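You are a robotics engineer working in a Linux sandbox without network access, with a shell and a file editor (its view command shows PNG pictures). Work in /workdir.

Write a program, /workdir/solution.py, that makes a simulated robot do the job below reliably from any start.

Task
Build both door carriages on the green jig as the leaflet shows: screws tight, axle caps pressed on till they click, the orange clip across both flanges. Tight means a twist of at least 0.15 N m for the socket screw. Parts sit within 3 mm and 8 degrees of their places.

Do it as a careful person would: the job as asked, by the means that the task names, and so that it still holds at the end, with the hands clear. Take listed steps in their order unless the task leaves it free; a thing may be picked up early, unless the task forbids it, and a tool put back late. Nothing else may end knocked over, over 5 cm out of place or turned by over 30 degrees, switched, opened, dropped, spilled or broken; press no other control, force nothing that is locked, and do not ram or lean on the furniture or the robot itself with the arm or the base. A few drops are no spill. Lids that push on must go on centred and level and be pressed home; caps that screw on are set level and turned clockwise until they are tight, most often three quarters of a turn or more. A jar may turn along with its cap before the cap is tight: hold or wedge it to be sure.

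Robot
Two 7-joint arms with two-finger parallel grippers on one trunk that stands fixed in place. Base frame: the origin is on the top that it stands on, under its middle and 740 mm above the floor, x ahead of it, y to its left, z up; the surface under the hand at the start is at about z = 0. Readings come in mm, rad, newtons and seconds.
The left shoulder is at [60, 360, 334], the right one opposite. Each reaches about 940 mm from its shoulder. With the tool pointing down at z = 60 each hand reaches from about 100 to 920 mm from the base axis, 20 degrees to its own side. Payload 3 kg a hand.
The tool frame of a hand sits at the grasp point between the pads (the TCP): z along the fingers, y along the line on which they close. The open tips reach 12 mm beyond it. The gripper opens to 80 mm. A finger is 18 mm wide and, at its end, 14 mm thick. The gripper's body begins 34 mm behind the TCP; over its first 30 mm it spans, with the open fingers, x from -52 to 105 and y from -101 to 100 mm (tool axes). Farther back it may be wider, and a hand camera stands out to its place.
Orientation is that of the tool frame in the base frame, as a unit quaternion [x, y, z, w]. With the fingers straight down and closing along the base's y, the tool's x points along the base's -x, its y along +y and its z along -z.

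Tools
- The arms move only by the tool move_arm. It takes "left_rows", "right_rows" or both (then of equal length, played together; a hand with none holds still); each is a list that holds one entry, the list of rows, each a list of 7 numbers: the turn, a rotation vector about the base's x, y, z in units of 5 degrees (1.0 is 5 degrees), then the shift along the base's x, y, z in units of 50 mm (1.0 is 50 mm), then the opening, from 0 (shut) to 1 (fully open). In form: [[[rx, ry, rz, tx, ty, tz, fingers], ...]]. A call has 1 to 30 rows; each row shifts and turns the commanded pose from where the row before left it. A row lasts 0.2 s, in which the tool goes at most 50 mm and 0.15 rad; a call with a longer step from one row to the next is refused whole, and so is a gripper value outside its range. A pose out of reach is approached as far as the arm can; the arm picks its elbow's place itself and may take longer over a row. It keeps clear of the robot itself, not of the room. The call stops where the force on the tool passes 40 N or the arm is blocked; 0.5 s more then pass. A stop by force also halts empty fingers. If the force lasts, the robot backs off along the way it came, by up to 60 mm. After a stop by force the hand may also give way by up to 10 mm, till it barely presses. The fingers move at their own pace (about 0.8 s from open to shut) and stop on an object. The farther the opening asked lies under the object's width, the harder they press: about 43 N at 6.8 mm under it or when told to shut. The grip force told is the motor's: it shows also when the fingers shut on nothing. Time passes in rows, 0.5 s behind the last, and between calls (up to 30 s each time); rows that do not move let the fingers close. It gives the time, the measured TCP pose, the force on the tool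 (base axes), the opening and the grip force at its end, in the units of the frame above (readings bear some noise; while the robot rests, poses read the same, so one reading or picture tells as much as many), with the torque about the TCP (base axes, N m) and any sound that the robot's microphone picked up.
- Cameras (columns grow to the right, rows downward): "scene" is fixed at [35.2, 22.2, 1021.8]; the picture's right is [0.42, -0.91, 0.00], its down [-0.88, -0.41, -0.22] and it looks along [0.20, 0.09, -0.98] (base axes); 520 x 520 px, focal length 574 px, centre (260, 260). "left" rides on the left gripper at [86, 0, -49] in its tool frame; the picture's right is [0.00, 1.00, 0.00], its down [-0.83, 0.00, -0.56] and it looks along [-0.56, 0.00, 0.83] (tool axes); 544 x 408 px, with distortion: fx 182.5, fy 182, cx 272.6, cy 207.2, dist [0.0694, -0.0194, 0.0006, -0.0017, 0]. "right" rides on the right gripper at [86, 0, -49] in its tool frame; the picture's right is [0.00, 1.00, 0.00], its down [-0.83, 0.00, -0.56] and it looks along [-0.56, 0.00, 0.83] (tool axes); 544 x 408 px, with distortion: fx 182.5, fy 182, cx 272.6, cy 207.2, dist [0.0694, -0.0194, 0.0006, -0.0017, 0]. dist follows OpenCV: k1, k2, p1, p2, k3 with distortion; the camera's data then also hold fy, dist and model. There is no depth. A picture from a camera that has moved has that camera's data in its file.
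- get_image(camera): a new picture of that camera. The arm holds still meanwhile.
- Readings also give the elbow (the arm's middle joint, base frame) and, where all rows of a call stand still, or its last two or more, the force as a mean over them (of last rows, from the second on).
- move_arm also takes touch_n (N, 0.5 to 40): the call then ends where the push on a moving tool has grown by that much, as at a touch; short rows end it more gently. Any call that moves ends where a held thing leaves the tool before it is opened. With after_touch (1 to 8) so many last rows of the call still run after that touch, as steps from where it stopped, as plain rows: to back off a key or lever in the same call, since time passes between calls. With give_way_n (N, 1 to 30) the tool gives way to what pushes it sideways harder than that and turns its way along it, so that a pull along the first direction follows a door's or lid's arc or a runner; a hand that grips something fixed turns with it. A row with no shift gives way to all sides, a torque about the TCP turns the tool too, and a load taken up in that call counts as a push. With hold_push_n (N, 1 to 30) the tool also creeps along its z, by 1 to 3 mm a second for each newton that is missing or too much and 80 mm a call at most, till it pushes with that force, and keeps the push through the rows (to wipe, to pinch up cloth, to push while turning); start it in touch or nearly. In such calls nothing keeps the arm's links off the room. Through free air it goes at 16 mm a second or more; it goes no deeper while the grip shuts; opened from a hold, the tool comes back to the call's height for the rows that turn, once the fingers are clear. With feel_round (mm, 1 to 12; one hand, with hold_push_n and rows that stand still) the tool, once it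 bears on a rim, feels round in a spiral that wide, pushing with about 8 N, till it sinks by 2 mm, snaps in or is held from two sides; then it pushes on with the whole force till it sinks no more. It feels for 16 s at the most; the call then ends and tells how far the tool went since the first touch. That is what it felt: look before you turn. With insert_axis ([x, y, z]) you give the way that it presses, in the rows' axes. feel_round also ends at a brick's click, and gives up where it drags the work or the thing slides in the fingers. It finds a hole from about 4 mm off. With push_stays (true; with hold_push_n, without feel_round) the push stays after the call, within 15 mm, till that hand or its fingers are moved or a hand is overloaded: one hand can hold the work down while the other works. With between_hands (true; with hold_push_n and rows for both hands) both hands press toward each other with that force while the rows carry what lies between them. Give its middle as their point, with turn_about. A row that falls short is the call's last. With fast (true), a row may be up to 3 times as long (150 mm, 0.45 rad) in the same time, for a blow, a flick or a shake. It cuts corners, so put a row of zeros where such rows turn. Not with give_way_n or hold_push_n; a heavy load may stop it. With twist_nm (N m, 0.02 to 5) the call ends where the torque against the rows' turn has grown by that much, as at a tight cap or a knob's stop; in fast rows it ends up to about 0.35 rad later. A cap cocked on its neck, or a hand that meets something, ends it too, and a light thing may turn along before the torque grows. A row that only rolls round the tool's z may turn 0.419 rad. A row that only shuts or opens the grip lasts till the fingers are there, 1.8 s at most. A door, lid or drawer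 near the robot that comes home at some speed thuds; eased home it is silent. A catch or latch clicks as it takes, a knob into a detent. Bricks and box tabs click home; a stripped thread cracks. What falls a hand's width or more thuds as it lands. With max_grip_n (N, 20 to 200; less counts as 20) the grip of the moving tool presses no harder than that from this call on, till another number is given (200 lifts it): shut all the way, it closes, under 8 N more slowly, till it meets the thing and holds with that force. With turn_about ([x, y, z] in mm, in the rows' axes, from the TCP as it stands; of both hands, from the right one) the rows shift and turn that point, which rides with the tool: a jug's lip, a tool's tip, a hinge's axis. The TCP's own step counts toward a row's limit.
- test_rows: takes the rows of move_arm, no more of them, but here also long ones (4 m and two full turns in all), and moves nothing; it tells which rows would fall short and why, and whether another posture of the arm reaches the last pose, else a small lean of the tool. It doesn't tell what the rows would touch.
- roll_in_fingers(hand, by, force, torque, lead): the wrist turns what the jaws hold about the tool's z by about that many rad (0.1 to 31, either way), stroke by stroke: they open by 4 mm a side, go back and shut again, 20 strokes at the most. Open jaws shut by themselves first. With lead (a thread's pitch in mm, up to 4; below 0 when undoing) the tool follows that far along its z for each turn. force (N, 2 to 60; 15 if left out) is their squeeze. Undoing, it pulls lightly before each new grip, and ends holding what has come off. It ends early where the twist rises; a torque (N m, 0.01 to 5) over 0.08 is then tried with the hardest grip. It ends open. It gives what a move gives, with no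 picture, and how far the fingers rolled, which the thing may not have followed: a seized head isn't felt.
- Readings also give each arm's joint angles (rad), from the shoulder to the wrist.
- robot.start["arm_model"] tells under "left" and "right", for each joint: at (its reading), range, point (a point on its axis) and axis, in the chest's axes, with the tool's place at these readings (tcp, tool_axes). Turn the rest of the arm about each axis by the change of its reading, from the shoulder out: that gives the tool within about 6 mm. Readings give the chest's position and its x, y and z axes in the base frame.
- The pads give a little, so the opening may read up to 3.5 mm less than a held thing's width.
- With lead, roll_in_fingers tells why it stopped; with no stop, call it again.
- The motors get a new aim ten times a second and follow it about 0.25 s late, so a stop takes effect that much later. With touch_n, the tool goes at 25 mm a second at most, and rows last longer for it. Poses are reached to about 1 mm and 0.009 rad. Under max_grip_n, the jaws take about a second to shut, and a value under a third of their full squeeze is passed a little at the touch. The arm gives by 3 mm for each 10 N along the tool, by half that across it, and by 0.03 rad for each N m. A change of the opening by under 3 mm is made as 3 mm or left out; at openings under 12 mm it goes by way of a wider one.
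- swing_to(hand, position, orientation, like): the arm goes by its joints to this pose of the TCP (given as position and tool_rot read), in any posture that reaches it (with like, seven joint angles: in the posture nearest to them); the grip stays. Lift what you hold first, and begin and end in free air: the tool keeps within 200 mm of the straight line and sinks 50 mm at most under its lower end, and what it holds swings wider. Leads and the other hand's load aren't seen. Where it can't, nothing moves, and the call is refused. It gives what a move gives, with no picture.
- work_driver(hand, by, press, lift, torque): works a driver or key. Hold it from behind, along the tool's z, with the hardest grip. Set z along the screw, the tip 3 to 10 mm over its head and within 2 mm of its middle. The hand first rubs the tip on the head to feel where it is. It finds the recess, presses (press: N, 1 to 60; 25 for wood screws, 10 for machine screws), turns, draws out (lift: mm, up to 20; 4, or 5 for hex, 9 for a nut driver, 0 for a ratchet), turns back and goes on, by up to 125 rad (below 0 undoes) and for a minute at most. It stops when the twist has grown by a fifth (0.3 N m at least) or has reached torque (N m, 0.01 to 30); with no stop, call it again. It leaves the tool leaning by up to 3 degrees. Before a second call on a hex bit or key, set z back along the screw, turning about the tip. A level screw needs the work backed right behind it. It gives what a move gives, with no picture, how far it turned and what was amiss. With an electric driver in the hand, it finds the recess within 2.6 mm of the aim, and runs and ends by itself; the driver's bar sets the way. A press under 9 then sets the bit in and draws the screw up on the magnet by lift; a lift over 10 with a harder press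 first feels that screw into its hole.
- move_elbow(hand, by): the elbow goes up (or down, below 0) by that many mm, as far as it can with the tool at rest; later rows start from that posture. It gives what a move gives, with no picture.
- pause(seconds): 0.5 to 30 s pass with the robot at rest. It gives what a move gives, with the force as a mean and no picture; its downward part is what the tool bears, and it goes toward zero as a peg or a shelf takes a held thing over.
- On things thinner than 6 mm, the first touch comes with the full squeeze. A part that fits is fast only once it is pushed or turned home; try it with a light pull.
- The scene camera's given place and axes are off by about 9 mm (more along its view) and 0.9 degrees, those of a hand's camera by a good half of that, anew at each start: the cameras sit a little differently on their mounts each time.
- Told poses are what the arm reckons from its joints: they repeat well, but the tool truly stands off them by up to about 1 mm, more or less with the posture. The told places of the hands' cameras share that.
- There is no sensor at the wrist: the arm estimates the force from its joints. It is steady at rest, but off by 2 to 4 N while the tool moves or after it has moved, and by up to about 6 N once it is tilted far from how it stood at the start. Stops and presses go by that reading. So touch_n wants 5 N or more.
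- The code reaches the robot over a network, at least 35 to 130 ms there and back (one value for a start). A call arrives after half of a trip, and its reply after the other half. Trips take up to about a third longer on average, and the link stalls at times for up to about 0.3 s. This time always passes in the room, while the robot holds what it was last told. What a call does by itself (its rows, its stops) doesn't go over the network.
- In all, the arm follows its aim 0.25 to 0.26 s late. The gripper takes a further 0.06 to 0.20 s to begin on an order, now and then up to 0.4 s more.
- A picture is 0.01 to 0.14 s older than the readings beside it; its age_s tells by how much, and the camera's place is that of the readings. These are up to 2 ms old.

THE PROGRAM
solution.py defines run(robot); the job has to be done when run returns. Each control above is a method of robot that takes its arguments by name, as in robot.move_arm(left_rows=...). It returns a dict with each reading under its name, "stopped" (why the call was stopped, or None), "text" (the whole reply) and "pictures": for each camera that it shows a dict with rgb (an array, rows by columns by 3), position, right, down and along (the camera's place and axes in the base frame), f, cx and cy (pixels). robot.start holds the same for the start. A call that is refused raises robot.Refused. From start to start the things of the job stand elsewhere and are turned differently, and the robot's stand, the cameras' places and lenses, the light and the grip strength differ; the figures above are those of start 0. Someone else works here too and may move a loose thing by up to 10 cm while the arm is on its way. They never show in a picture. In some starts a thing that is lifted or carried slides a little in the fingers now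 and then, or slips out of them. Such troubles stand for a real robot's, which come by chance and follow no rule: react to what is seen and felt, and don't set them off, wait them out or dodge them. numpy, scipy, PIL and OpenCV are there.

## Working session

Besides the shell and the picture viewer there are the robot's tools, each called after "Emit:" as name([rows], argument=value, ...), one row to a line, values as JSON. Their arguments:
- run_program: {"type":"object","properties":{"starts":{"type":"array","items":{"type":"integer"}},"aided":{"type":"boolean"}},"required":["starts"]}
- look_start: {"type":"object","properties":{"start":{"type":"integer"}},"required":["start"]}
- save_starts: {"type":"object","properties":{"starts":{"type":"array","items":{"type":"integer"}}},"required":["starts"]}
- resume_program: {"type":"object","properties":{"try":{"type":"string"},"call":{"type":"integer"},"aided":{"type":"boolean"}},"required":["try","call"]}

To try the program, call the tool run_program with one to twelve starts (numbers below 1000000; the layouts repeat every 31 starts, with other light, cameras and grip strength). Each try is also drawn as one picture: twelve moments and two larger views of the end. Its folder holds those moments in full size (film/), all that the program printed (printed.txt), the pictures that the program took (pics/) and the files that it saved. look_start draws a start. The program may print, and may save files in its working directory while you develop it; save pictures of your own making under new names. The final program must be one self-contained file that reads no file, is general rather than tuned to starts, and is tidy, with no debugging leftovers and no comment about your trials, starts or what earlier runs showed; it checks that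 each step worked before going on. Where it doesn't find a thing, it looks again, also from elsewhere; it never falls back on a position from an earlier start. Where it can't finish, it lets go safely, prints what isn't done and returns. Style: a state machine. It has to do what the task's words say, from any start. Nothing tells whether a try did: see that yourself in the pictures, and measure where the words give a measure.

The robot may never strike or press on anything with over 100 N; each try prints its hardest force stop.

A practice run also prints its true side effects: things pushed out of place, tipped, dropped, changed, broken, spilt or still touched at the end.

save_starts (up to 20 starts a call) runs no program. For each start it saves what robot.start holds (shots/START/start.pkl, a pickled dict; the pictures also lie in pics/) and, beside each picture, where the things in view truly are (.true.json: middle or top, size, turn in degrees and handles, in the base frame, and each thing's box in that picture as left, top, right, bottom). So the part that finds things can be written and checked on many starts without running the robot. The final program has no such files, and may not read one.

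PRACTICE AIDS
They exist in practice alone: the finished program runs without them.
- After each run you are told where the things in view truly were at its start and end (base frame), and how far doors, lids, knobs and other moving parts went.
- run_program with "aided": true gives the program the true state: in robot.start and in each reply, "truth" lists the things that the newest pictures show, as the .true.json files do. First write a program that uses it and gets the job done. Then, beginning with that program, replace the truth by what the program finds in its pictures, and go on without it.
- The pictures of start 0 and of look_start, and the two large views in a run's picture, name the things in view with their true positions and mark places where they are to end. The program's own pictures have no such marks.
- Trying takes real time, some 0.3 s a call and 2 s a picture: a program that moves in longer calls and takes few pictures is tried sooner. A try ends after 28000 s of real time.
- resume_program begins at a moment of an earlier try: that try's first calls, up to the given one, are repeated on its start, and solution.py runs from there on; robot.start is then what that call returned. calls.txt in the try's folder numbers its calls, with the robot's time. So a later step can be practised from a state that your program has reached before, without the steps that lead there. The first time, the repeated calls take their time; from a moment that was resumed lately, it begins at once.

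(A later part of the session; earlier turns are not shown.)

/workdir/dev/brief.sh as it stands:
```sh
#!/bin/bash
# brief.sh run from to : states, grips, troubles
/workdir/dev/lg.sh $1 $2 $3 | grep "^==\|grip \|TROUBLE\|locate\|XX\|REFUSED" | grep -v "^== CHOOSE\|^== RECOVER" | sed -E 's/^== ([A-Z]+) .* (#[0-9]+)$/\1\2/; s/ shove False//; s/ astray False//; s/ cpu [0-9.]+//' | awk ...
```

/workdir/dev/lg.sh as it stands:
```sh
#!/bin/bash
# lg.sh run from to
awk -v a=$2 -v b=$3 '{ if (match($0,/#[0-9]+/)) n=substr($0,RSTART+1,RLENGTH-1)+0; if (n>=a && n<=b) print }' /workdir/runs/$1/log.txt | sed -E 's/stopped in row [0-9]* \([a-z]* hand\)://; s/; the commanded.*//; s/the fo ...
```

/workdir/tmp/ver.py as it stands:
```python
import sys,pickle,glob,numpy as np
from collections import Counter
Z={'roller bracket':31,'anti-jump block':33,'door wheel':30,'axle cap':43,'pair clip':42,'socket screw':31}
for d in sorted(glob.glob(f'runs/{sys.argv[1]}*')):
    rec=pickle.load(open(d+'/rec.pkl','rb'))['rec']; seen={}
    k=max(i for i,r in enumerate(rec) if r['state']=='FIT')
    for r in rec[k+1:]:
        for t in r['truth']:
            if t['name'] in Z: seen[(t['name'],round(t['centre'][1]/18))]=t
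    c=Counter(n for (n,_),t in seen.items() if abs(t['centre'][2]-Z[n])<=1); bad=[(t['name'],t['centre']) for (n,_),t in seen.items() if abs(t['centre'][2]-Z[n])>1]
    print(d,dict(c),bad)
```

Emit:
run_program(starts=[328,329,330,331,334,335,338,339,340,320,351,357], aided=true)

```text
start 328: the program ran to its end; ended at 1043 s after 726 calls; force stops 1, the hardest at 40 N; side effects: none; picture: runs/063_start328/film.png
truly, at the start (base frame, mm): roller bracket middle [202.0, 197.0, 13.0], turned 10.0 degrees; anti-jump block middle [220.0, -324.0, 11.0], turned 8.0 degrees; door wheel middle [456.0, -3.0, 6.0], turned -174.0 degrees; door wheel middle [158.0, 77.0, 6.0], turned -39.0 degrees; roller bracket middle [376.0, 119.0, 13.0], turned -91.0 degrees; door wheel middle [390.0, 244.0, 6.0], turned 19.0 degrees; door wheel middle [201.0, 344.0, 6.0], turned -85.0 degrees; pair clip middle [153.0, -153.0, 9.0], turned 171.0 degrees; socket screw middle [402.0, -330.0, 5.0], turned -135.0 degrees; axle cap middle [214.0, -454.0, 6.0], turned -42.0 degrees; axle cap middle [213.0, -238.0, 6.0], turned -40.0 degrees; socket screw middle [418.0, -172.0, 5.0], turned -86.0 degrees; axle cap middle [473.0, -79.0, 6.0], turned 101.0 degrees; axle cap middle [362.0, -369.0, 6.0], turned 168.0 degrees; leaflet middle [613.0, -184.0, 133.0], turned -89.0 degrees; leaflet middle [931.0, -120.0, 133.0], turned 90.0 degrees
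truly, at the end (base frame, mm): roller bracket middle [317.0, -195.0, 31.0], turned -90.0 degrees; anti-jump block middle [324.0, -44.0, 33.0], turned -90.0 degrees; door wheel middle [332.0, -8.0, 30.0], turned 66.0 degrees; door wheel middle [332.0, -157.0, 30.0], turned -23.0 degrees; roller bracket middle [317.0, -45.0, 31.0], turned -90.0 degrees; anti-jump block middle [324.0, -195.0, 33.0], turned -90.0 degrees; door wheel middle [333.0, -82.0, 30.0], turned -27.0 degrees; door wheel middle [332.0, -232.0, 30.0], turned -166.0 degrees; pair clip middle [286.0, -120.0, 42.0], turned 90.0 degrees; socket screw middle [310.0, -45.0, 31.0], turned -27.0 degrees; axle cap middle [332.0, -232.0, 43.0], turned 105.0 degrees; axle cap middle [332.0, -81.0, 43.0], turned 50.0 degrees; socket screw middle [310.0, -195.0, 31.0], turned 4.0 degrees; axle cap middle [332.0, -7.0, 43.0], turned 22.0 degrees; axle cap middle [332.0, -158.0, 43.0], turned -177.0 degrees; hex key middle [377.0, -556.0, 54.0], turned -88.0 degrees
Both carriages are built.
clock 1043 real 1909 cpu 44 calls 726 stage 6 search 0 inspect 0 shove 0 approach 21

start 329: the program ran to its end; ended at 898 s after 668 calls; force stops 0; side effects: none; picture: runs/063_start329/film.png
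truly, at the start (base frame, mm): roller bracket middle [388.0, 432.0, 13.0], turned -12.0 degrees; anti-jump block middle [216.0, -7.0, 11.0], turned 136.0 degrees; door wheel middle [407.0, 708.0, 6.0], turned 37.0 degrees; door wheel middle [177.0, 626.0, 6.0], turned -147.0 degrees; roller bracket middle [585.0, 552.0, 13.0], turned 100.0 degrees; anti-jump block middle [189.0, 180.0, 11.0], turned -119.0 degrees; door wheel middle [471.0, 221.0, 6.0], turned -11.0 degrees; door wheel middle [234.0, 523.0, 6.0], turned -156.0 degrees; pair clip middle [227.0, 268.0, 9.0], turned -93.0 degrees; socket screw middle [176.0, -250.0, 5.0], turned -60.0 degrees; axle cap middle [287.0, -58.0, 6.0], turned -128.0 degrees; axle cap middle [371.0, -83.0, 6.0], turned -131.0 degrees; socket screw middle [442.0, 0.0, 5.0], turned -27.0 degrees; axle cap middle [459.0, 160.0, 6.0], turned -99.0 degrees; axle cap middle [238.0, -246.0, 6.0], turned -99.0 degrees; leaflet middle [639.0, 178.0, 133.0], turned -93.0 degrees
truly, at the end (base frame, mm): roller bracket middle [316.0, 255.0, 31.0], turned -90.0 degrees; anti-jump block middle [323.0, 255.0, 33.0], turned -90.0 degrees; door wheel middle [332.0, 218.0, 30.0], turned -53.0 degrees; door wheel middle [332.0, 142.0, 30.0], turned 94.0 degrees; roller bracket middle [316.0, 105.0, 31.0], turned -90.0 degrees; anti-jump block middle [323.0, 105.0, 33.0], turned -90.0 degrees; door wheel middle [332.0, 292.0, 30.0], turned 95.0 degrees; door wheel middle [331.0, 68.0, 30.0], turned 99.0 degrees; pair clip middle [285.0, 180.0, 42.0], turned -90.0 degrees; socket screw middle [310.0, 255.0, 31.0], turned 1.0 degrees; axle cap middle [332.0, 218.0, 43.0], turned -112.0 degrees; axle cap middle [332.0, 142.0, 43.0], turned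 -102.0 degrees; socket screw middle [310.0, 105.0, 31.0], turned -30.0 degrees; axle cap middle [332.0, 292.0, 43.0], turned -144.0 degrees; axle cap middle [332.0, 68.0, 44.0], turned -69.0 degrees; hex key middle [402.0, -278.0, 54.0], turned -68.0 degrees
Both carriages are built.
clock 898 real 1595 cpu 41 calls 668 stage 3 search 0 inspect 0 shove 0 approach 18

start 330: the program ran to its end; ended at 1096 s after 801 calls; force stops 1, the hardest at 40 N; side effects: none; picture: runs/063_start330/film.png
truly, at the start (base frame, mm): roller bracket middle [454.0, 110.0, 13.0], turned 75.0 degrees; anti-jump block middle [486.0, -11.0, 11.0], turned -72.0 degrees; door wheel middle [261.0, 463.0, 6.0], turned 170.0 degrees; door wheel middle [373.0, 568.0, 6.0], turned -175.0 degrees; roller bracket middle [474.0, 392.0, 13.0], turned -27.0 degrees; anti-jump block middle [416.0, 4.0, 11.0], turned -152.0 degrees; door wheel middle [302.0, 283.0, 6.0], turned -103.0 degrees; door wheel middle [440.0, 247.0, 6.0], turned 139.0 degrees; pair clip middle [94.0, -149.0, 9.0], turned 75.0 degrees; socket screw middle [73.0, -208.0, 5.0], turned -50.0 degrees; axle cap middle [214.0, 26.0, 6.0], turned -144.0 degrees; axle cap middle [328.0, -141.0, 6.0], turned -171.0 degrees; socket screw middle [57.0, -155.0, 5.0], turned 112.0 degrees; axle cap middle [456.0, -102.0, 6.0], turned 162.0 degrees; leaflet middle [645.0, 70.0, 133.0], turned -91.0 degrees; leaflet middle [931.0, 80.0, 133.0], turned 90.0 degrees
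truly, at the end (base frame, mm): roller bracket middle [317.0, 5.0, 31.0], turned -90.0 degrees; anti-jump block middle [324.0, 154.0, 33.0], turned -90.0 degrees; door wheel middle [332.0, -31.0, 30.0], turned 98.0 degrees; door wheel middle [332.0, 43.0, 30.0], turned 66.0 degrees; roller bracket middle [317.0, 155.0, 31.0], turned -90.0 degrees; anti-jump block middle [324.0, 5.0, 33.0], turned -90.0 degrees; door wheel middle [332.0, 192.0, 30.0], turned -102.0 degrees; door wheel middle [333.0, 118.0, 30.0], turned 176.0 degrees; pair clip middle [286.0, 79.0, 42.0], turned 90.0 degrees; socket screw middle [310.0, 5.0, 31.0], turned 179.0 degrees; axle cap middle [332.0, 118.0, 43.0], turned 140.0 degrees; axle cap middle [332.0, 192.0, 43.0], turned -160.0 degrees; socket screw middle [310.0, 155.0, 31.0], turned 148.0 degrees; axle cap middle [332.0, 42.0, 43.0], turned 161.0 degrees; axle cap middle [332.0, -32.0, 43.0], turned -109.0 degrees
Both carriages are built.
clock 1096 real 1994 cpu 60 calls 801 stage 8 search 2 inspect 3 shove 0 approach 26
#224 CARRY screw: the part left the fingers
#587 CARRY wheel: the part left the fingers

start 331: the program ran to its end; ended at 2098 s after 1335 calls; force stops 1, the hardest at 40 N; side effects: none; picture: runs/063_start331/film.png
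truly, at the start (base frame, mm): roller bracket middle [496.0, 305.0, 13.0], turned 84.0 degrees; anti-jump block middle [187.0, -456.0, 11.0], turned -87.0 degrees; door wheel middle [395.0, 192.0, 6.0], turned -144.0 degrees; roller bracket middle [458.0, 37.0, 13.0], turned 157.0 degrees; anti-jump block middle [308.0, -625.0, 11.0], turned 75.0 degrees; door wheel middle [322.0, 113.0, 6.0], turned 39.0 degrees; door wheel middle [328.0, 339.0, 6.0], turned -116.0 degrees; pair clip middle [473.0, -293.0, 9.0], turned -176.0 degrees; socket screw middle [422.0, -193.0, 5.0], turned 36.0 degrees; axle cap middle [319.0, -320.0, 6.0], turned -147.0 degrees; axle cap middle [251.0, -413.0, 6.0], turned -11.0 degrees; socket screw middle [253.0, -524.0, 5.0], turned -98.0 degrees; axle cap middle [208.0, -134.0, 6.0], turned -20.0 degrees; axle cap middle [176.0, -294.0, 6.0], turned -178.0 degrees; leaflet middle [645.0, -87.0, 133.0], turned -88.0 degrees; hex key middle [524.0, -508.0, 54.0], turned -61.0 degrees
truly, at the end (base frame, mm): roller bracket middle [316.0, -45.0, 31.0], turned -90.0 degrees; anti-jump block middle [450.0, 20.0, 11.0], turned 30.0 degrees; door wheel middle [332.0, -82.0, 30.0], turned -159.0 degrees; door wheel middle [331.0, -233.0, 24.0], turned 56.0 degrees; roller bracket middle [439.0, -183.0, 13.0], turned 28.0 degrees; anti-jump block middle [324.0, -45.0, 33.0], turned -90.0 degrees; door wheel middle [332.0, -8.0, 30.0], turned 32.0 degrees; door wheel middle [331.0, -154.0, 24.0], turned 152.0 degrees; pair clip middle [478.0, -295.0, 7.0], turned -168.0 degrees; socket screw middle [310.0, -193.0, 31.0], turned -123.0 degrees; axle cap middle [332.0, -82.0, 43.0], turned 3.0 degrees; axle cap middle [352.0, -130.0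, 24.0], turned -32.0 degrees; socket screw middle [310.0, -45.0, 31.0], turned -3.0 degrees; axle cap middle [332.0, -8.0, 43.0], turned 105.0 degrees; axle cap middle [176.0, -294.0, 6.0], turned -178.0 degrees; hex key middle [524.0, -508.0, 54.0], turned -61.0 degrees
Not done: cap on the left axle of the right bracket, cap on the right axle of the right bracket, clip (the part left the fingers).
clock 2098 real 3966 cpu 120 calls 1335 stage 19 search 2 inspect 19 shove 0 approach 33
#331 FIT screw: the screw in the right bracket did not go down
#337 STAGE screw: the left arm fell short
#359 PICK screw: the fingers did not close on the screw
#627 TIGHTEN screw: the screw in the right bracket did not get tight
#730 CARRY wheel: the part left the fingers
#842 CARRY cap: the part left the fingers
#948 FIT cap: the cap on the left axle of the right bracket did not click
#982 FIT cap: the cap on the left axle of the right bracket did not click

start 334: the program ran to its end; ended at 1001 s after 740 calls; force stops 0; side effects: none; picture: runs/063_start334/film.png
truly, at the start (base frame, mm): roller bracket middle [459.0, 338.0, 13.0], turned 96.0 degrees; anti-jump block middle [420.0, 200.0, 11.0], turned -14.0 degrees; door wheel middle [245.0, 371.0, 6.0], turned -93.0 degrees; door wheel middle [318.0, 394.0, 6.0], turned -139.0 degrees; roller bracket middle [150.0, 550.0, 13.0], turned -89.0 degrees; anti-jump block middle [283.0, -64.0, 11.0], turned -128.0 degrees; door wheel middle [442.0, 488.0, 6.0], turned -133.0 degrees; door wheel middle [344.0, 669.0, 6.0], turned -172.0 degrees; pair clip middle [121.0, 92.0, 9.0], turned -120.0 degrees; socket screw middle [398.0, -65.0, 5.0], turned -98.0 degrees; axle cap middle [464.0, 76.0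, 6.0], turned 34.0 degrees; socket screw middle [245.0, -137.0, 5.0], turned -121.0 degrees; axle cap middle [472.0, -166.0, 6.0], turned -66.0 degrees; axle cap middle [364.0, -283.0, 6.0], turned 86.0 degrees; leaflet middle [633.0, 188.0, 133.0], turned -87.0 degrees; leaflet middle [931.0, 180.0, 133.0], turned 90.0 degrees
truly, at the end (base frame, mm): roller bracket middle [317.0, 105.0, 31.0], turned -90.0 degrees; anti-jump block middle [324.0, 105.0, 33.0], turned -90.0 degrees; door wheel middle [332.0, 68.0, 30.0], turned 146.0 degrees; door wheel middle [332.0, 142.0, 30.0], turned 132.0 degrees; roller bracket middle [316.0, 255.0, 31.0], turned -90.0 degrees; anti-jump block middle [323.0, 255.0, 33.0], turned -90.0 degrees; door wheel middle [332.0, 219.0, 30.0], turned 167.0 degrees; door wheel middle [332.0, 292.0, 30.0], turned 50.0 degrees; pair clip middle [285.0, 181.0, 42.0], turned -89.0 degrees; socket screw middle [310.0, 105.0, 31.0], turned -3.0 degrees; axle cap middle [332.0, 292.0, 43.0], turned 64.0 degrees; axle cap middle [332.0, 68.0, 43.0], turned -113.0 degrees; socket screw middle [310.0, 255.0, 31.0], turned -7.0 degrees; axle cap middle [332.0, 142.0, 43.0], turned -146.0 degrees; axle cap middle [332.0, 218.0, 43.0], turned 71.0 degrees
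Both carriages are built.
clock 1000 real 1858 cpu 56 calls 740 stage 7 search 0 inspect 2 shove 1 approach 21
#81 STAGE bracket: stopped in row 2 (left hand): the arm was blocked (arm near the robot'

start 335: the program ran to its end; ended at 954 s after 725 calls; force stops 0; side effects: none; picture: runs/063_start335/film.png
truly, at the start (base frame, mm): roller bracket middle [302.0, 390.0, 13.0], turned -102.0 degrees; anti-jump block middle [290.0, -387.0, 11.0], turned -99.0 degrees; door wheel middle [175.0, 95.0, 6.0], turned -176.0 degrees; door wheel middle [488.0, 109.0, 6.0], turned 18.0 degrees; roller bracket middle [503.0, 255.0, 13.0], turned -5.0 degrees; anti-jump block middle [298.0, -616.0, 11.0], turned 120.0 degrees; door wheel middle [266.0, 169.0, 6.0], turned -106.0 degrees; door wheel middle [254.0, 85.0, 6.0], turned -43.0 degrees; pair clip middle [574.0, -352.0, 9.0], turned 0.0 degrees; socket screw middle [452.0, -288.0, 5.0], turned -59.0 degrees; axle cap middle [433.0, -248.0, 6.0], turned -68.0 degrees; socket screw middle [431.0, -340.0, 6.0], turned -116.0 degrees; axle cap middle [392.0, -349.0, 6.0], turned 115.0 degrees; axle cap middle [258.0, -436.0, 6.0], turned 46.0 degrees; leaflet middle [640.0, -76.0, 133.0], turned -92.0 degrees; hex key middle [398.0, -523.0, 54.0], turned -87.0 degrees
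truly, at the end (base frame, mm): roller bracket middle [316.0, -195.0, 31.0], turned -90.0 degrees; anti-jump block middle [323.0, -195.0, 33.0], turned -90.0 degrees; door wheel middle [332.0, -231.0, 30.0], turned -176.0 degrees; door wheel middle [332.0, -8.0, 30.0], turned -28.0 degrees; roller bracket middle [316.0, -45.0, 31.0], turned -90.0 degrees; anti-jump block middle [324.0, -46.0, 33.0], turned -90.0 degrees; door wheel middle [331.0, -157.0, 30.0], turned -120.0 degrees; door wheel middle [332.0, -82.0, 30.0], turned -43.0 degrees; pair clip middle [285.0, -120.0, 42.0], turned 90.0 degrees; socket screw middle [310.0, -195.0, 31.0], turned -37.0 degrees; axle cap middle [332.0, -8.0, 43.0], turned -83.0 degrees; axle cap middle [332.0, -232.0, 43.0], turned 160.0 degrees; socket screw middle [310.0, -45.0, 31.0], turned 5.0 degrees; axle cap middle [332.0, -82.0, 43.0], turned 174.0 degrees; axle cap middle [332.0, -158.0, 43.0], turned 172.0 degrees; hex key middle [398.0, -523.0, 54.0], turned -87.0 degrees
Both carriages are built.
clock 954 real 1837 cpu 50 calls 725 stage 5 search 1 inspect 2 shove 0 approach 22
#121 CARRY block: the part left the fingers
#134 APPROACH block: the block is not where it was
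#328 TIGHTEN screw: the screw in the left bracket jams

start 338: the program ran to its end; ended at 940 s after 682 calls; force stops 0; side effects: none; picture: runs/063_start338/film.png
truly, at the start (base frame, mm): roller bracket middle [151.0, 196.0, 13.0], turned 69.0 degrees; anti-jump block middle [165.0, -149.0, 11.0], turned -38.0 degrees; door wheel middle [147.0, 65.0, 6.0], turned 142.0 degrees; door wheel middle [432.0, 375.0, 6.0], turned 42.0 degrees; roller bracket middle [488.0, 238.0, 13.0], turned 47.0 degrees; anti-jump block middle [243.0, -393.0, 11.0], turned -161.0 degrees; door wheel middle [253.0, 397.0, 6.0], turned -16.0 degrees; door wheel middle [443.0, 104.0, 6.0], turned -28.0 degrees; pair clip middle [469.0, -116.0, 9.0], turned 87.0 degrees; axle cap middle [454.0, -215.0, 6.0], turned 48.0 degrees; leaflet middle [634.0, -86.0, 133.0], turned -86.0 degrees; hex key middle [477.0, -505.0, 54.0], turned -65.0 degrees; screw holder middle [456.0, -459.0, 16.0], turned -65.0 degrees
truly, at the end (base frame, mm): roller bracket middle [317.0, -145.0, 31.0], turned -90.0 degrees; anti-jump block middle [323.0, 5.0, 33.0], turned -91.0 degrees; door wheel middle [332.0, -33.0, 30.0], turned 67.0 degrees; door wheel middle [332.0, -108.0, 30.0], turned -48.0 degrees; roller bracket middle [316.0, 5.0, 31.0], turned -91.0 degrees; anti-jump block middle [324.0, -145.0, 33.0], turned -90.0 degrees; door wheel middle [333.0, -182.0, 30.0], turned -81.0 degrees; door wheel middle [333.0, 41.0, 30.0], turned -149.0 degrees; pair clip middle [285.0, -71.0, 42.0], turned 91.0 degrees; socket screw middle [310.0, -145.0, 31.0], turned 1.0 degrees; axle cap middle [332.0, -182.0, 43.0], turned 71.0 degrees; axle cap middle [332.0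, -108.0, 43.0], turned 48.0 degrees; socket screw middle [310.0, 5.0, 31.0], turned 1.0 degrees; axle cap middle [332.0, -33.0, 43.0], turned -107.0 degrees; axle cap middle [332.0, 41.0, 43.0], turned 108.0 degrees; hex key middle [477.0, -505.0, 54.0], turned -65.0 degrees
Both carriages are built.
clock 940 real 1832 cpu 42 calls 682 stage 4 search 0 inspect 0 shove 0 approach 19

start 339: the program ran to its end; ended at 959 s after 705 calls; force stops 0; side effects: none; picture: runs/063_start339/film.png
truly, at the start (base frame, mm): roller bracket middle [111.0, 95.0, 13.0], turned -122.0 degrees; anti-jump block middle [396.0, -140.0, 11.0], turned 102.0 degrees; door wheel middle [444.0, 227.0, 6.0], turned 19.0 degrees; door wheel middle [267.0, 408.0, 6.0], turned 153.0 degrees; roller bracket middle [368.0, 416.0, 13.0], turned 56.0 degrees; anti-jump block middle [536.0, -284.0, 11.0], turned -155.0 degrees; door wheel middle [430.0, 67.0, 6.0], turned 48.0 degrees; door wheel middle [480.0, 550.0, 6.0], turned 8.0 degrees; pair clip middle [205.0, -79.0, 9.0], turned 61.0 degrees; socket screw middle [424.0, -88.0, 5.0], turned -97.0 degrees; axle cap middle [259.0, -162.0, 6.0], turned -164.0 degrees; axle cap middle [288.0, -361.0, 6.0], turned -97.0 degrees; socket screw middle [502.0, -202.0, 5.0], turned -149.0 degrees; axle cap middle [442.0, -7.0, 6.0], turned -55.0 degrees; axle cap middle [452.0, -74.0, 6.0], turned 33.0 degrees; leaflet middle [628.0, 152.0, 133.0], turned -85.0 degrees
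truly, at the end (base frame, mm): roller bracket middle [317.0, 5.0, 31.0], turned -90.0 degrees; anti-jump block middle [324.0, 155.0, 33.0], turned -90.0 degrees; door wheel middle [332.0, 118.0, 30.0], turned 49.0 degrees; door wheel middle [333.0, -31.0, 30.0], turned 173.0 degrees; roller bracket middle [317.0, 155.0, 31.0], turned -90.0 degrees; anti-jump block middle [324.0, 5.0, 33.0], turned -90.0 degrees; door wheel middle [332.0, 192.0, 30.0], turned -11.0 degrees; door wheel middle [332.0, 43.0, 30.0], turned -112.0 degrees; pair clip middle [285.0, 81.0, 42.0], turned 90.0 degrees; socket screw middle [310.0, 5.0, 31.0], turned -151.0 degrees; axle cap middle [332.0, 43.0, 43.0], turned -134.0 degrees; axle cap middle [332.0, -31.0, 43.0], turned -86.0 degrees; socket screw middle [310.0, 155.0, 31.0], turned -30.0 degrees; axle cap middle [332.0, 118.0, 43.0], turned -13.0 degrees; axle cap middle [332.0, 192.0, 43.0], turned 32.0 degrees; hex key middle [403.0, -377.0, 54.0], turned -84.0 degrees
Both carriages are built.
clock 959 real 1880 cpu 38 calls 705 stage 3 search 0 inspect 0 shove 0 approach 18

start 340: the program ran to its end; ended at 1151 s after 788 calls; force stops 0; side effects: none; picture: runs/063_start340/film.png
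truly, at the start (base frame, mm): roller bracket middle [151.0, 130.0, 13.0], turned 165.0 degrees; anti-jump block middle [428.0, 68.0, 11.0], turned -35.0 degrees; door wheel middle [452.0, 432.0, 6.0], turned -85.0 degrees; door wheel middle [422.0, 252.0, 6.0], turned 87.0 degrees; roller bracket middle [295.0, 361.0, 13.0], turned 29.0 degrees; anti-jump block middle [153.0, -64.0, 11.0], turned -130.0 degrees; door wheel middle [353.0, 523.0, 6.0], turned 99.0 degrees; door wheel middle [222.0, 577.0, 6.0], turned 2.0 degrees; pair clip middle [345.0, -140.0, 9.0], turned -163.0 degrees; socket screw middle [458.0, -221.0, 5.0], turned -31.0 degrees; axle cap middle [408.0, 130.0, 6.0], turned -94.0 degrees; axle cap middle [455.0, -88.0, 6.0], turned -137.0 degrees; socket screw middle [479.0, -349.0, 5.0], turned -86.0 degrees; axle cap middle [220.0, -33.0, 6.0], turned 89.0 degrees; axle cap middle [246.0, -100.0, 6.0], turned 47.0 degrees; hex key middle [361.0, -329.0, 54.0], turned -111.0 degrees
truly, at the end (base frame, mm): roller bracket middle [317.0, 155.0, 31.0], turned -90.0 degrees; anti-jump block middle [323.0, 5.0, 33.0], turned -89.0 degrees; door wheel middle [332.0, 42.0, 30.0], turned -145.0 degrees; door wheel middle [332.0, 191.0, 30.0], turned -33.0 degrees; roller bracket middle [317.0, 5.0, 31.0], turned -90.0 degrees; anti-jump block middle [324.0, 154.0, 33.0], turned -90.0 degrees; door wheel middle [332.0, 118.0, 30.0], turned -19.0 degrees; door wheel middle [332.0, -32.0, 30.0], turned -117.0 degrees; pair clip middle [285.0, 79.0, 42.0], turned -90.0 degrees; socket screw middle [310.0, 5.0, 31.0], turned 122.0 degrees; axle cap middle [332.0, 118.0, 43.0], turned -18.0 degrees; axle cap middle [332.0, 42.0, 43.0], turned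 -3.0 degrees; socket screw middle [310.0, 155.0, 31.0], turned -30.0 degrees; axle cap middle [332.0, -32.0, 43.0], turned 38.0 degrees; axle cap middle [332.0, 192.0, 43.0], turned 48.0 degrees
Both carriages are built.
clock 1151 real 2170 cpu 66 calls 788 stage 2 search 13 inspect 11 shove 0 approach 21
#297 PICK screw: the part left the fingers
#304 APPROACH screw: the screw is not where it was
#664 CARRY cap: the part left the fingers
#727 CARRY clip: the part left the fingers

start 320: the program ran to its end; ended at 1073 s after 790 calls; force stops 0; side effects: none; picture: runs/063_start320/film.png
truly, at the start (base frame, mm): roller bracket middle [245.0, 306.0, 13.0], turned 8.0 degrees; anti-jump block middle [195.0, -225.0, 11.0], turned 29.0 degrees; door wheel middle [169.0, 60.0, 6.0], turned -58.0 degrees; door wheel middle [345.0, 350.0, 6.0], turned 150.0 degrees; roller bracket middle [255.0, 464.0, 13.0], turned 75.0 degrees; anti-jump block middle [236.0, 61.0, 11.0], turned 25.0 degrees; door wheel middle [493.0, 410.0, 6.0], turned 157.0 degrees; door wheel middle [411.0, 306.0, 6.0], turned 119.0 degrees; pair clip middle [437.0, -109.0, 9.0], turned 134.0 degrees; socket screw middle [466.0, -219.0, 5.0], turned -158.0 degrees; axle cap middle [503.0, -138.0, 6.0], turned 81.0 degrees; axle cap middle [262.0, -337.0, 6.0], turned -117.0 degrees; socket screw middle [301.0, -364.0, 5.0], turned -118.0 degrees; axle cap middle [231.0, -81.0, 6.0], turned -170.0 degrees; axle cap middle [343.0, -453.0, 6.0], turned 134.0 degrees; leaflet middle [596.0, 105.0, 133.0], turned -90.0 degrees
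truly, at the end (base frame, mm): roller bracket middle [316.0, -95.0, 31.0], turned -90.0 degrees; anti-jump block middle [323.0, -95.0, 33.0], turned -90.0 degrees; door wheel middle [332.0, 92.0, 30.0], turned 6.0 degrees; door wheel middle [332.0, -132.0, 30.0], turned 75.0 degrees; roller bracket middle [317.0, 55.0, 31.0], turned -90.0 degrees; anti-jump block middle [324.0, 55.0, 33.0], turned -89.0 degrees; door wheel middle [332.0, -58.0, 30.0], turned 81.0 degrees; door wheel middle [332.0, 18.0, 30.0], turned 119.0 degrees; pair clip middle [285.0, -20.0, 42.0], turned 89.0 degrees; socket screw middle [310.0, 55.0, 31.0], turned 4.0 degrees; axle cap middle [332.0, -58.0, 43.0], turned 111.0 degrees; axle cap middle [332.0, -132.0, 43.0], turned -130.0 degrees; socket screw middle [310.0, -95.0, 31.0], turned -19.0 degrees; axle cap middle [332.0, 92.0, 43.0], turned 106.0 degrees; axle cap middle [332.0, 18.0, 43.0], turned -120.0 degrees; hex key middle [470.0, -406.0, 54.0], turned -61.0 degrees
Both carriages are built.
clock 1074 real 1960 cpu 58 calls 790 stage 7 search 2 inspect 3 shove 0 approach 24
#116 CARRY bracket: the part left the fingers
#520 CARRY wheel: the part left the fingers
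#641 FIT cap: the cap on the left axle of the left bracket did not click

start 351: the program ran to its end; ended at 1051 s after 740 calls; force stops 0; side effects: none; picture: runs/063_start351/film.png
truly, at the start (base frame, mm): roller bracket middle [245.0, 306.0, 13.0], turned 8.0 degrees; door wheel middle [169.0, 60.0, 6.0], turned -58.0 degrees; door wheel middle [345.0, 350.0, 6.0], turned 150.0 degrees; roller bracket middle [255.0, 464.0, 13.0], turned 75.0 degrees; anti-jump block middle [236.0, 61.0, 11.0], turned 25.0 degrees; door wheel middle [493.0, 410.0, 6.0], turned 157.0 degrees; door wheel middle [411.0, 306.0, 6.0], turned 119.0 degrees; pair clip middle [437.0, -109.0, 9.0], turned 134.0 degrees; socket screw middle [466.0, -219.0, 5.0], turned -158.0 degrees; axle cap middle [503.0, -138.0, 6.0], turned 81.0 degrees; axle cap middle [262.0, -337.0, 6.0], turned -117.0 degrees; socket screw middle [301.0, -364.0, 5.0], turned -118.0 degrees; axle cap middle [231.0, -81.0, 6.0], turned -170.0 degrees; axle cap middle [343.0, -453.0, 6.0], turned 134.0 degrees; leaflet middle [596.0, 105.0, 133.0], turned -90.0 degrees; hex key middle [470.0, -406.0, 54.0], turned -61.0 degrees
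truly, at the end (base frame, mm): roller bracket middle [317.0, -95.0, 31.0], turned -90.0 degrees; anti-jump block middle [324.0, -95.0, 33.0], turned -89.0 degrees; door wheel middle [331.0, 93.0, 30.0], turned 170.0 degrees; door wheel middle [332.0, -132.0, 30.0], turned 79.0 degrees; roller bracket middle [316.0, 55.0, 31.0], turned -90.0 degrees; anti-jump block middle [323.0, 56.0, 33.0], turned -89.0 degrees; door wheel middle [332.0, -58.0, 30.0], turned 81.0 degrees; door wheel middle [332.0, 18.0, 30.0], turned 105.0 degrees; pair clip middle [285.0, -20.0, 42.0], turned 91.0 degrees; socket screw middle [310.0, 55.0, 31.0], turned -9.0 degrees; axle cap middle [332.0, -58.0, 43.0], turned 144.0 degrees; axle cap middle [332.0, -132.0, 43.0], turned -137.0 degrees; socket screw middle [310.0, -95.0, 31.0], turned -6.0 degrees; axle cap middle [332.0, 92.0, 43.0], turned 102.0 degrees; axle cap middle [332.0, 18.0, 43.0], turned -121.0 degrees; hex key middle [470.0, -406.0, 54.0], turned -61.0 degrees
Both carriages are built.
clock 1051 real 1959 cpu 49 calls 740 stage 6 search 0 inspect 0 shove 0 approach 22
#216 APPROACH screw: the screw is not where it was

start 357: the program ran to its end; ended at 1177 s after 815 calls; force stops 0; side effects: none; picture: runs/063_start357/film.png
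truly, at the start (base frame, mm): roller bracket middle [208.0, 79.0, 13.0], turned -91.0 degrees; anti-jump block middle [155.0, -470.0, 11.0], turned 119.0 degrees; door wheel middle [104.0, 139.0, 6.0], turned 55.0 degrees; door wheel middle [222.0, 494.0, 6.0], turned -26.0 degrees; roller bracket middle [481.0, 47.0, 13.0], turned 100.0 degrees; anti-jump block middle [228.0, -32.0, 11.0], turned 158.0 degrees; door wheel middle [347.0, 239.0, 6.0], turned -18.0 degrees; door wheel middle [406.0, 313.0, 6.0], turned 160.0 degrees; pair clip middle [426.0, -96.0, 9.0], turned -44.0 degrees; socket screw middle [218.0, -204.0, 6.0], turned -92.0 degrees; axle cap middle [221.0, -139.0, 6.0], turned 99.0 degrees; axle cap middle [320.0, -392.0, 6.0], turned 105.0 degrees; socket screw middle [209.0, -252.0, 5.0], turned -58.0 degrees; axle cap middle [343.0, -488.0, 6.0], turned -151.0 degrees; axle cap middle [336.0, -288.0, 6.0], turned 145.0 degrees; leaflet middle [638.0, -34.0, 133.0], turned -90.0 degrees
truly, at the end (base frame, mm): roller bracket middle [317.0, 55.0, 31.0], turned -90.0 degrees; anti-jump block middle [324.0, -96.0, 33.0], turned -90.0 degrees; door wheel middle [332.0, -58.0, 30.0], turned -32.0 degrees; door wheel middle [331.0, -132.0, 30.0], turned -69.0 degrees; roller bracket middle [316.0, -95.0, 31.0], turned -90.0 degrees; anti-jump block middle [324.0, 54.0, 33.0], turned -90.0 degrees; door wheel middle [332.0, 92.0, 30.0], turned 56.0 degrees; door wheel middle [332.0, 17.0, 30.0], turned 130.0 degrees; pair clip middle [286.0, -20.0, 42.0], turned -90.0 degrees; socket screw middle [310.0, 55.0, 31.0], turned -35.0 degrees; axle cap middle [332.0, -58.0, 43.0], turned 23.0 degrees; axle cap middle [332.0, -132.0, 43.0],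 turned -165.0 degrees; socket screw middle [310.0, -95.0, 31.0], turned -43.0 degrees; axle cap middle [332.0, 92.0, 43.0], turned -91.0 degrees; axle cap middle [332.0, 18.0, 43.0], turned -165.0 degrees; hex key middle [435.0, -407.0, 54.0], turned -110.0 degrees
Both carriages are built.
clock 1177 real 2105 cpu 92 calls 815 stage 6 search 0 inspect 3 shove 3 approach 22
#621 APPROACH wheel: the right arm fell short
```

```bash
cd /workdir; python tmp/ver.py 063; dev/brief.sh 063_start331 60 420 | cut -c1-220; dev/lg.sh 063_start331 318 362 | cut -c1-190
```

```text
runs/063_start320 {'roller bracket': 2, 'anti-jump block': 2, 'door wheel': 4, 'pair clip': 1, 'socket screw': 2, 'axle cap': 4} []
runs/063_start328 {'roller bracket': 2, 'anti-jump block': 2, 'door wheel': 4, 'pair clip': 1, 'socket screw': 2, 'axle cap': 4} []
runs/063_start329 {'roller bracket': 2, 'anti-jump block': 2, 'door wheel': 4, 'pair clip': 1, 'socket screw': 2, 'axle cap': 4} []
runs/063_start330 {'roller bracket': 2, 'anti-jump block': 2, 'door wheel': 4, 'pair clip': 1, 'socket screw': 2, 'axle cap': 4} []
runs/063_start331 {'roller bracket': 1, 'door wheel': 2, 'anti-jump block': 1, 'socket screw': 2, 'axle cap': 2} [('anti-jump block', [450.0, 20.0, 11.0]), ('door wheel', [331.0, -233.0, 24.0]), ('roller bracket', [439.0, -183.0, 13.0]), ('door wheel', [331.0, -154.0, 24.0]), ('pair clip', [478.0, -295.0, 7.0]), ('axle cap', [330.0, -156.0, 86.0]), ('axle cap', [176.0, -294.0, 6.0])]
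runs/063_start334 {'roller bracket': 2, 'anti-jump block': 2, 'door wheel': 4, 'pair clip': 1, 'socket screw': 2, 'axle cap': 4} []
runs/063_start335 {'roller bracket': 2, 'anti-jump block': 2, 'door wheel': 4, 'pair clip': 1, 'socket screw': 2, 'axle cap': 4} []
runs/063_start338 {'roller bracket': 2, 'anti-jump block': 2, 'door wheel': 4, 'pair clip': 1, 'axle cap': 4, 'socket screw': 2} []
runs/063_start339 {'roller bracket': 2, 'anti-jump block': 2, 'door wheel': 4, 'pair clip': 1, 'socket screw': 2, 'axle cap': 4} []
runs/063_start340 {'roller bracket': 2, 'anti-jump block': 2, 'door wheel': 4, 'pair clip': 1, 'socket screw': 2, 'axle cap': 4} []
runs/063_start351 {'roller bracket': 2, 'anti-jump block': 2, 'door wheel': 4, 'pair clip': 1, 'socket screw': 2, 'axle cap': 4} []
runs/063_start357 {'roller bracket': 2, 'anti-jump block': 2, 'door wheel': 4, 'pair clip': 1, 'socket screw': 2, 'axle cap': 4} []
CARRY#62 FIT#68 CHECK#75 
 grip bracket [456.8,36.3,13] left direct=True yaw -23 tilt -11 at [0.8,-31.5,20.5] w 4 op 19.0 cost 2.9
APPROACH#76 PICK#80 CARRY#85 FIT#92 CHECK#97 
 grip block [306.4,-625.9,11] right direct=True yaw -15 tilt -11 at [0,0.8,16] w 22 op 37.0 cost 5.6
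APPROACH#98 PICK#106 CARRY#111 FIT#117 CHECK#122 
 grip block [186.2,-456.8,11] right direct=False yaw -87 tilt 45 at [2.8,0,16.5] w 51 op 66.0 cost 12.1
APPROACH#123 PICK#128 STAGE#135 
 grip block [350,-420.5,11] right direct=True yaw -30 tilt 11 at [0,0.8,16] w 22 op 37.0 cost 3.2
APPROACH#141 PICK#145 CARRY#150 FIT#153 CHECK#159 
 grip screw [251.9,-524.5,5.4] right direct=True yaw 25 tilt 45 at [24.4,0,16.5] w 13 op 28.0 cost 1.1
APPROACH#160 PICK#164 CARRY#169 FIT#176 CHECK#181 TIGHTEN#182 
 grip screw [421.1,-193.9,5.4] right direct=False yaw 161 tilt 0 at [21.6,0,14.2] w 13 op 28.0 cost 0.2
APPROACH#284 PICK#288 STAGE#293 
 grip screw [450,19.5,5.4] left direct=True yaw -120 tilt 41 at [24.2,0,16.7] w 13 op 28.0 cost 6.9
APPROACH#299 PICK#306 CARRY#312 FIT#321 
 !! TROUBLE the screw in the right bracket did not go down
STAGE#332 
 !! TROUBLE the left arm fell short
STAGE#339 INSPECT#346 
 locate screw [450.2,-104.3,20.6] tilt 70 out 0.53 sup 0.53 shown 1.00 TRUE d=[0.8,0.3,0.4] yaw=149.0 tilt=70
 grip screw [450.2,-104.3,20.6] left direct=False yaw -91 tilt -0 astray True at [-0.2,-8.6,17.7] w 13 op 28.0 cost 0.3
APPROACH#352 PICK#356 
 !! TROUBLE the fingers did not close on the screw
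INSPECT#361 
 locate screw [451.8,-90.1,5.4] tilt 79 out 0.60 sup 0.57 shown 1.00 TRUE d=[0.2,1.1,-0.4] yaw=27.0 tilt=80
INSPECT#368 
 locate bracket [438.1,-183.7,13] tilt 0 out 0.91 sup 0.57 shown 0.99 TRUE d=[0.9,0.7,0] yaw=28.0 tilt=0
INSPECT#375 
 locate block [445.4,-112.9,12.9] tilt 5 out 0.85 sup 0.64 shown 1.00 TRUE d=[0.6,0.9,0.1] yaw=30.0 tilt=5
 grip block [445.4,-112.9,12.9] left direct=False yaw -60 tilt -0 astray True at [7.1,-12.3,18.9] w 22 op 37.0 cost 8.4
APPROACH#382 PICK#386 STAGE#391 INSPECT#397 
 locate block [449.9,19,10.9] tilt 1 out 0.88 sup 0.68 shown 1.00 TRUE d=[0.1,1,0.1] yaw=30.0 tilt=0
 grip screw [451.8,-90.1,5.4] left direct=False yaw 114 tilt -0 at [21.6,0,14.2] w 13 op 28.0 cost 0.3
APPROACH#404 PICK#408 STAGE#415 
 #318 look l [55]
 refit screw ['STEADY'] moved [0,0.1,-0.1] turn [0,0,0] sup 0.29 out 0.43 fill 0.90 -> [309.8,-194.4,71.1] -179.8 TRUE d=[-1.8,0.4,-1.1] yaw=23.0 tilt=3
 refit screw ['SLID'] moved [0,0.1,-1.6] turn [0,0,0] sup 0.50 out 0.49 fill 0.98 -> [309.8,-194.4,69.5] -179.8 TRUE d=[-1.8,0.4,0.5] yaw=23.0 tilt=3
 refit bracket ['SETTLED'] moved [-0.2,-0.2,0] turn [0,0,-0.2] sup 0.42 out 0.43 fill 0.91 -> [315.6,-195.4,31] -89.9 TRUE d=[1.4,0.4,0] yaw=-90.0 tilt=0
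 #319 465.0 l n=3  at [318.2,-196,68.2] F[0.8,-1.4,0] op 11.5  
 #320 466.0 l n=2  at [318.4,-194.8,68.1] F[1.7,-0.9,1.2] op 11.5  
 #321 466.9 l n=2  at [318.3,-195.7,67.9] F[1,-0.6,1.5] op 11.5  
== FIT screw in the right bracket #321
 #322 look l [56]
 refit screw ['STEADY'] moved [0,0,0] turn [0,0,0] sup 0.49 out 0.64 fill 0.95 -> [309.1,-196,53] -179.8 TRUE d=[-1.1,0,0] yaw=23.0 tilt=2
 refit screw ['SLID'] moved [0,0,0] turn [0,0,0] sup 0.48 out 0.64 fill 0.96 -> [309.1,-196,53] -179.8 TRUE d=[-1.1,0,0] yaw=23.0 tilt=2
 refit bracket ['SETTLED'] moved [-0.3,0.1,0] turn [0,0,0.2] sup 0.41 out 0.36 fill 0.86 -> [315.2,-195.4,31] -89.7 TRUE d=[1.8,0.4,0] yaw=-90.0 tilt=0
 #323 468.0 l n=2  at [317.2,-195.3,67.4] F[0,-0.5,1.3] op 11.5  
 #324 469.0 l n=2  at [318.8,-195.2,68.4] F[-0.4,0.2,1] op 11.5  
 #325 470.0 l n=2  at [317.8,-194.8,67.5] F[0.6,-1.9,1.6] op 11.5  
 #326 471.7 l n=9 {'touch_n': 7.0} at [318.1,-195.3,63] F[0.7,-0.1,2.6] op 11.5  [" TOUCH
 #327 look l [57]
 refit screw ['STEADY'] moved [0,-0.1,0] turn [0,0,0] sup 0.59 out 0.54 fill 0.97 -> [309.3,-195.5,48.5] -179.5 TRUE d=[-1.3,0.5,0.5] yaw=23.0 tilt=2
 refit screw ['SLID'] moved [0,-0.1,0] turn [0,0,0] sup 0.60 out 0.54 fill 0.97 -> [309.3,-195.5,48.5] -179.5 TRUE d=[-1.3,0.5,0.5] yaw=23.0 tilt=2
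 #328 490.0 l n=3 {'hold_push_n': 8,'feel_round': 4} at [321.9,-195.5,51.5] F[6.4,5.8,10.8] op 10.6  ['the left tool went since the first touch: [3.8,-0.6,0.2]']
 #329 490.7 l n=1  at [321.9,-195.5,51.5] F[6.3,5.8,10.8] op 10.6  
 #330 491.5 l n=1  at [319.3,-195.8,61.9] F[1.6,-1.1,-0.4] op 10.6  
 #331 492.5 l n=2  at [321.1,-196.3,66] F[-0.1,-1.2,-1.2] op 10.6  
 !! TROUBLE the screw in the right bracket did not go down
== RECOVER screw in the right bracket #331
 #332 494.1 l n=5  at [338.2,-196.3,113.8] F[1.5,0.1,-2.2] op 10.2  
== STAGE screw in the right bracket #332
 #333 look l [58]
 refit screw ['STEADY'] moved [0,0,0] turn [0,0,0] sup 0.09 out -0.19 fill 0.00 -> [329.2,-196.5,99.4] -179.2 TRUE d=[-2.2,0.5,-2.4] yaw=30.0 tilt=2
 refit screw ['SLID'] moved [0,0,-0.1] turn [0,0,0] sup 0.09 out -0.19 fill 0.00 -> [329.2,-196.5,99.3] -179.2 TRUE d=[-2.2,0.5,-2.3] yaw=30.0 tilt=2
 #334 500.9 l n=28  at [453.6,-232,48.6] F[0.6,-3.4,2.5] op 10.6  
 #335 504.9 l n=17  at [450.4,-118.4,39.4] F[0.1,-2.8,2.3] op 10.2  
 #336 505.6 l n=1  at [451.7,-121.3,34.1] F[-0.9,2,17.3] op 10.2  
 #337 506.7 l n=2  at [451.8,-122,34.1] F[-0.2,6.8,29.8] op 10.2  
 !! TROUBLE the left arm fell short
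== RECOVER screw in the right bracket #337
 #338 508.3 l n=5  at [448.2,-107.4,69] F[1.2,-0.3,0.6] op 10.2  
 #339 509.4 l n=3  at [451.8,-87.9,71.6] F[1.2,-2.4,1] op 10.2  
== STAGE screw in the right bracket #339
 #340 look l [59]
 refit screw ['STEADY'] moved [0,0,0] turn [0,0,0] sup 0.28 out 0.56 fill 0.70 -> [451.4,-101.3,60.2] 89.5 TRUE d=[0.6,0.3,-5.2] yaw=-32.0 tilt=69
 refit screw ['SLID'] moved [-0.2,-0.1,-8.7] turn [0,0,0] sup 0.43 out 0.68 fill 0.82 -> [451.3,-101.4,51.6] 89.5 TRUE d=[0.7,0.4,3.4] yaw=-32.0 tilt=69
 #341 516.4 l n=28  at [421.9,-113.7,47.4] F[0.6,0.3,-0.1] op 10.2  
 #342 518.0 l n=5  at [450.3,-122.1,48.8] F[-1.5,1.2,-2.4] op 10.2  
 #343 518.7 l n=1  at [450.5,-117,37.4] F[0.7,1.9,-1.1] op 10.2  
 #344 519.9 l n=7 {'touch_n': 6} at [450.4,-117.3,37.3] F[0.6,0.9,-1.2] op 10.2  [" TOUCH
 #345 520.9 l n=1  at [450.5,-117.2,37.1] F[0.9,1.1,-2.5] op 25.3  
 #346 522.2 l n=4  at [450.5,-130.4,74.8] F[-0.5,1.4,-1.2] op 25.3  
== CHOOSE screw in the right bracket #346
== INSPECT screw in the right bracket #346
 #347 523.5 l n=3  at [450.6,-160.1,56.2] F[0.8,0.1,0.6] op 79.7  
 #348 look l [60]
 #349 527.7 l n=17  at [446.7,-100.4,84.4] F[0.3,-0.8,1.9] op 79.7  
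 #350 look l [61]
 #351 531.2 l n=14  at [451.1,-103.2,83.7] F[1.6,-1,2.1] op 79.7  
 #352 look l [62]
 locate screw [450.2,-104.3,20.6] tilt 70 out 0.53 sup 0.53 shown 1.00 TRUE d=[0.8,0.3,0.4] yaw=149.0 tilt=70
== CHOOSE screw in the right bracket #352
 grip screw [450.2,-104.3,20.6] left direct=False yaw -91 tilt -0 shove False astray True at [-0.2,-8.6,17.7] w 13 op 28.0 cost 0.3 cpu 0.9
== APPROACH screw in the right bracket #352
 #353 test every row is in reach
 #354 534.9 l n=4  at [449.9,-112.8,85.1] F[0.9,0.2,0.7] op 28.2  
 #355 test every row is in reach
 #356 look l [63]
 refit screw ['ON_TOP'] moved [-0.1,-0.5,0] turn [0,0,1.3] sup 0.66 out 0.55 fill 0.50 -> [450.1,-104.9,20.6] -90.0 TRUE d=[0.9,0.9,0.4] yaw=149.0 tilt=70
== PICK screw in the right bracket #356
 #357 536.4 l n=3  at [450.6,-113.1,55.5] F[2.3,0.1,-0.1] op 28.2  
 #358 538.4 l n=7 {'touch_n': 9} at [450.6,-112.6,31.1] F[0.1,-2.1,0.4] op 28.2  
 #359 539.6 l n=1  at [450.5,-112.5,30.8] F[0.1,-2,0.5] op 0.0  
 !! TROUBLE the fingers did not close on the screw
== RECOVER screw in the right bracket #359
 #360 540.9 l n=1  at [450.5,-112.5,30.8] F[0.1,-2,0.3] op 19.8  
 #361 542.5 l n=5  at [450.7,-112.5,81] F[0.9,0.8,1.6] op 19.8  
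== CHOOSE screw in the right bracket #361
== INSPECT screw in the right bracket #361
 #362 544.4 l n=6  at [429.7,-140.9,87.3] F[-0.1,0.1,-0.1] op 80.0  
```

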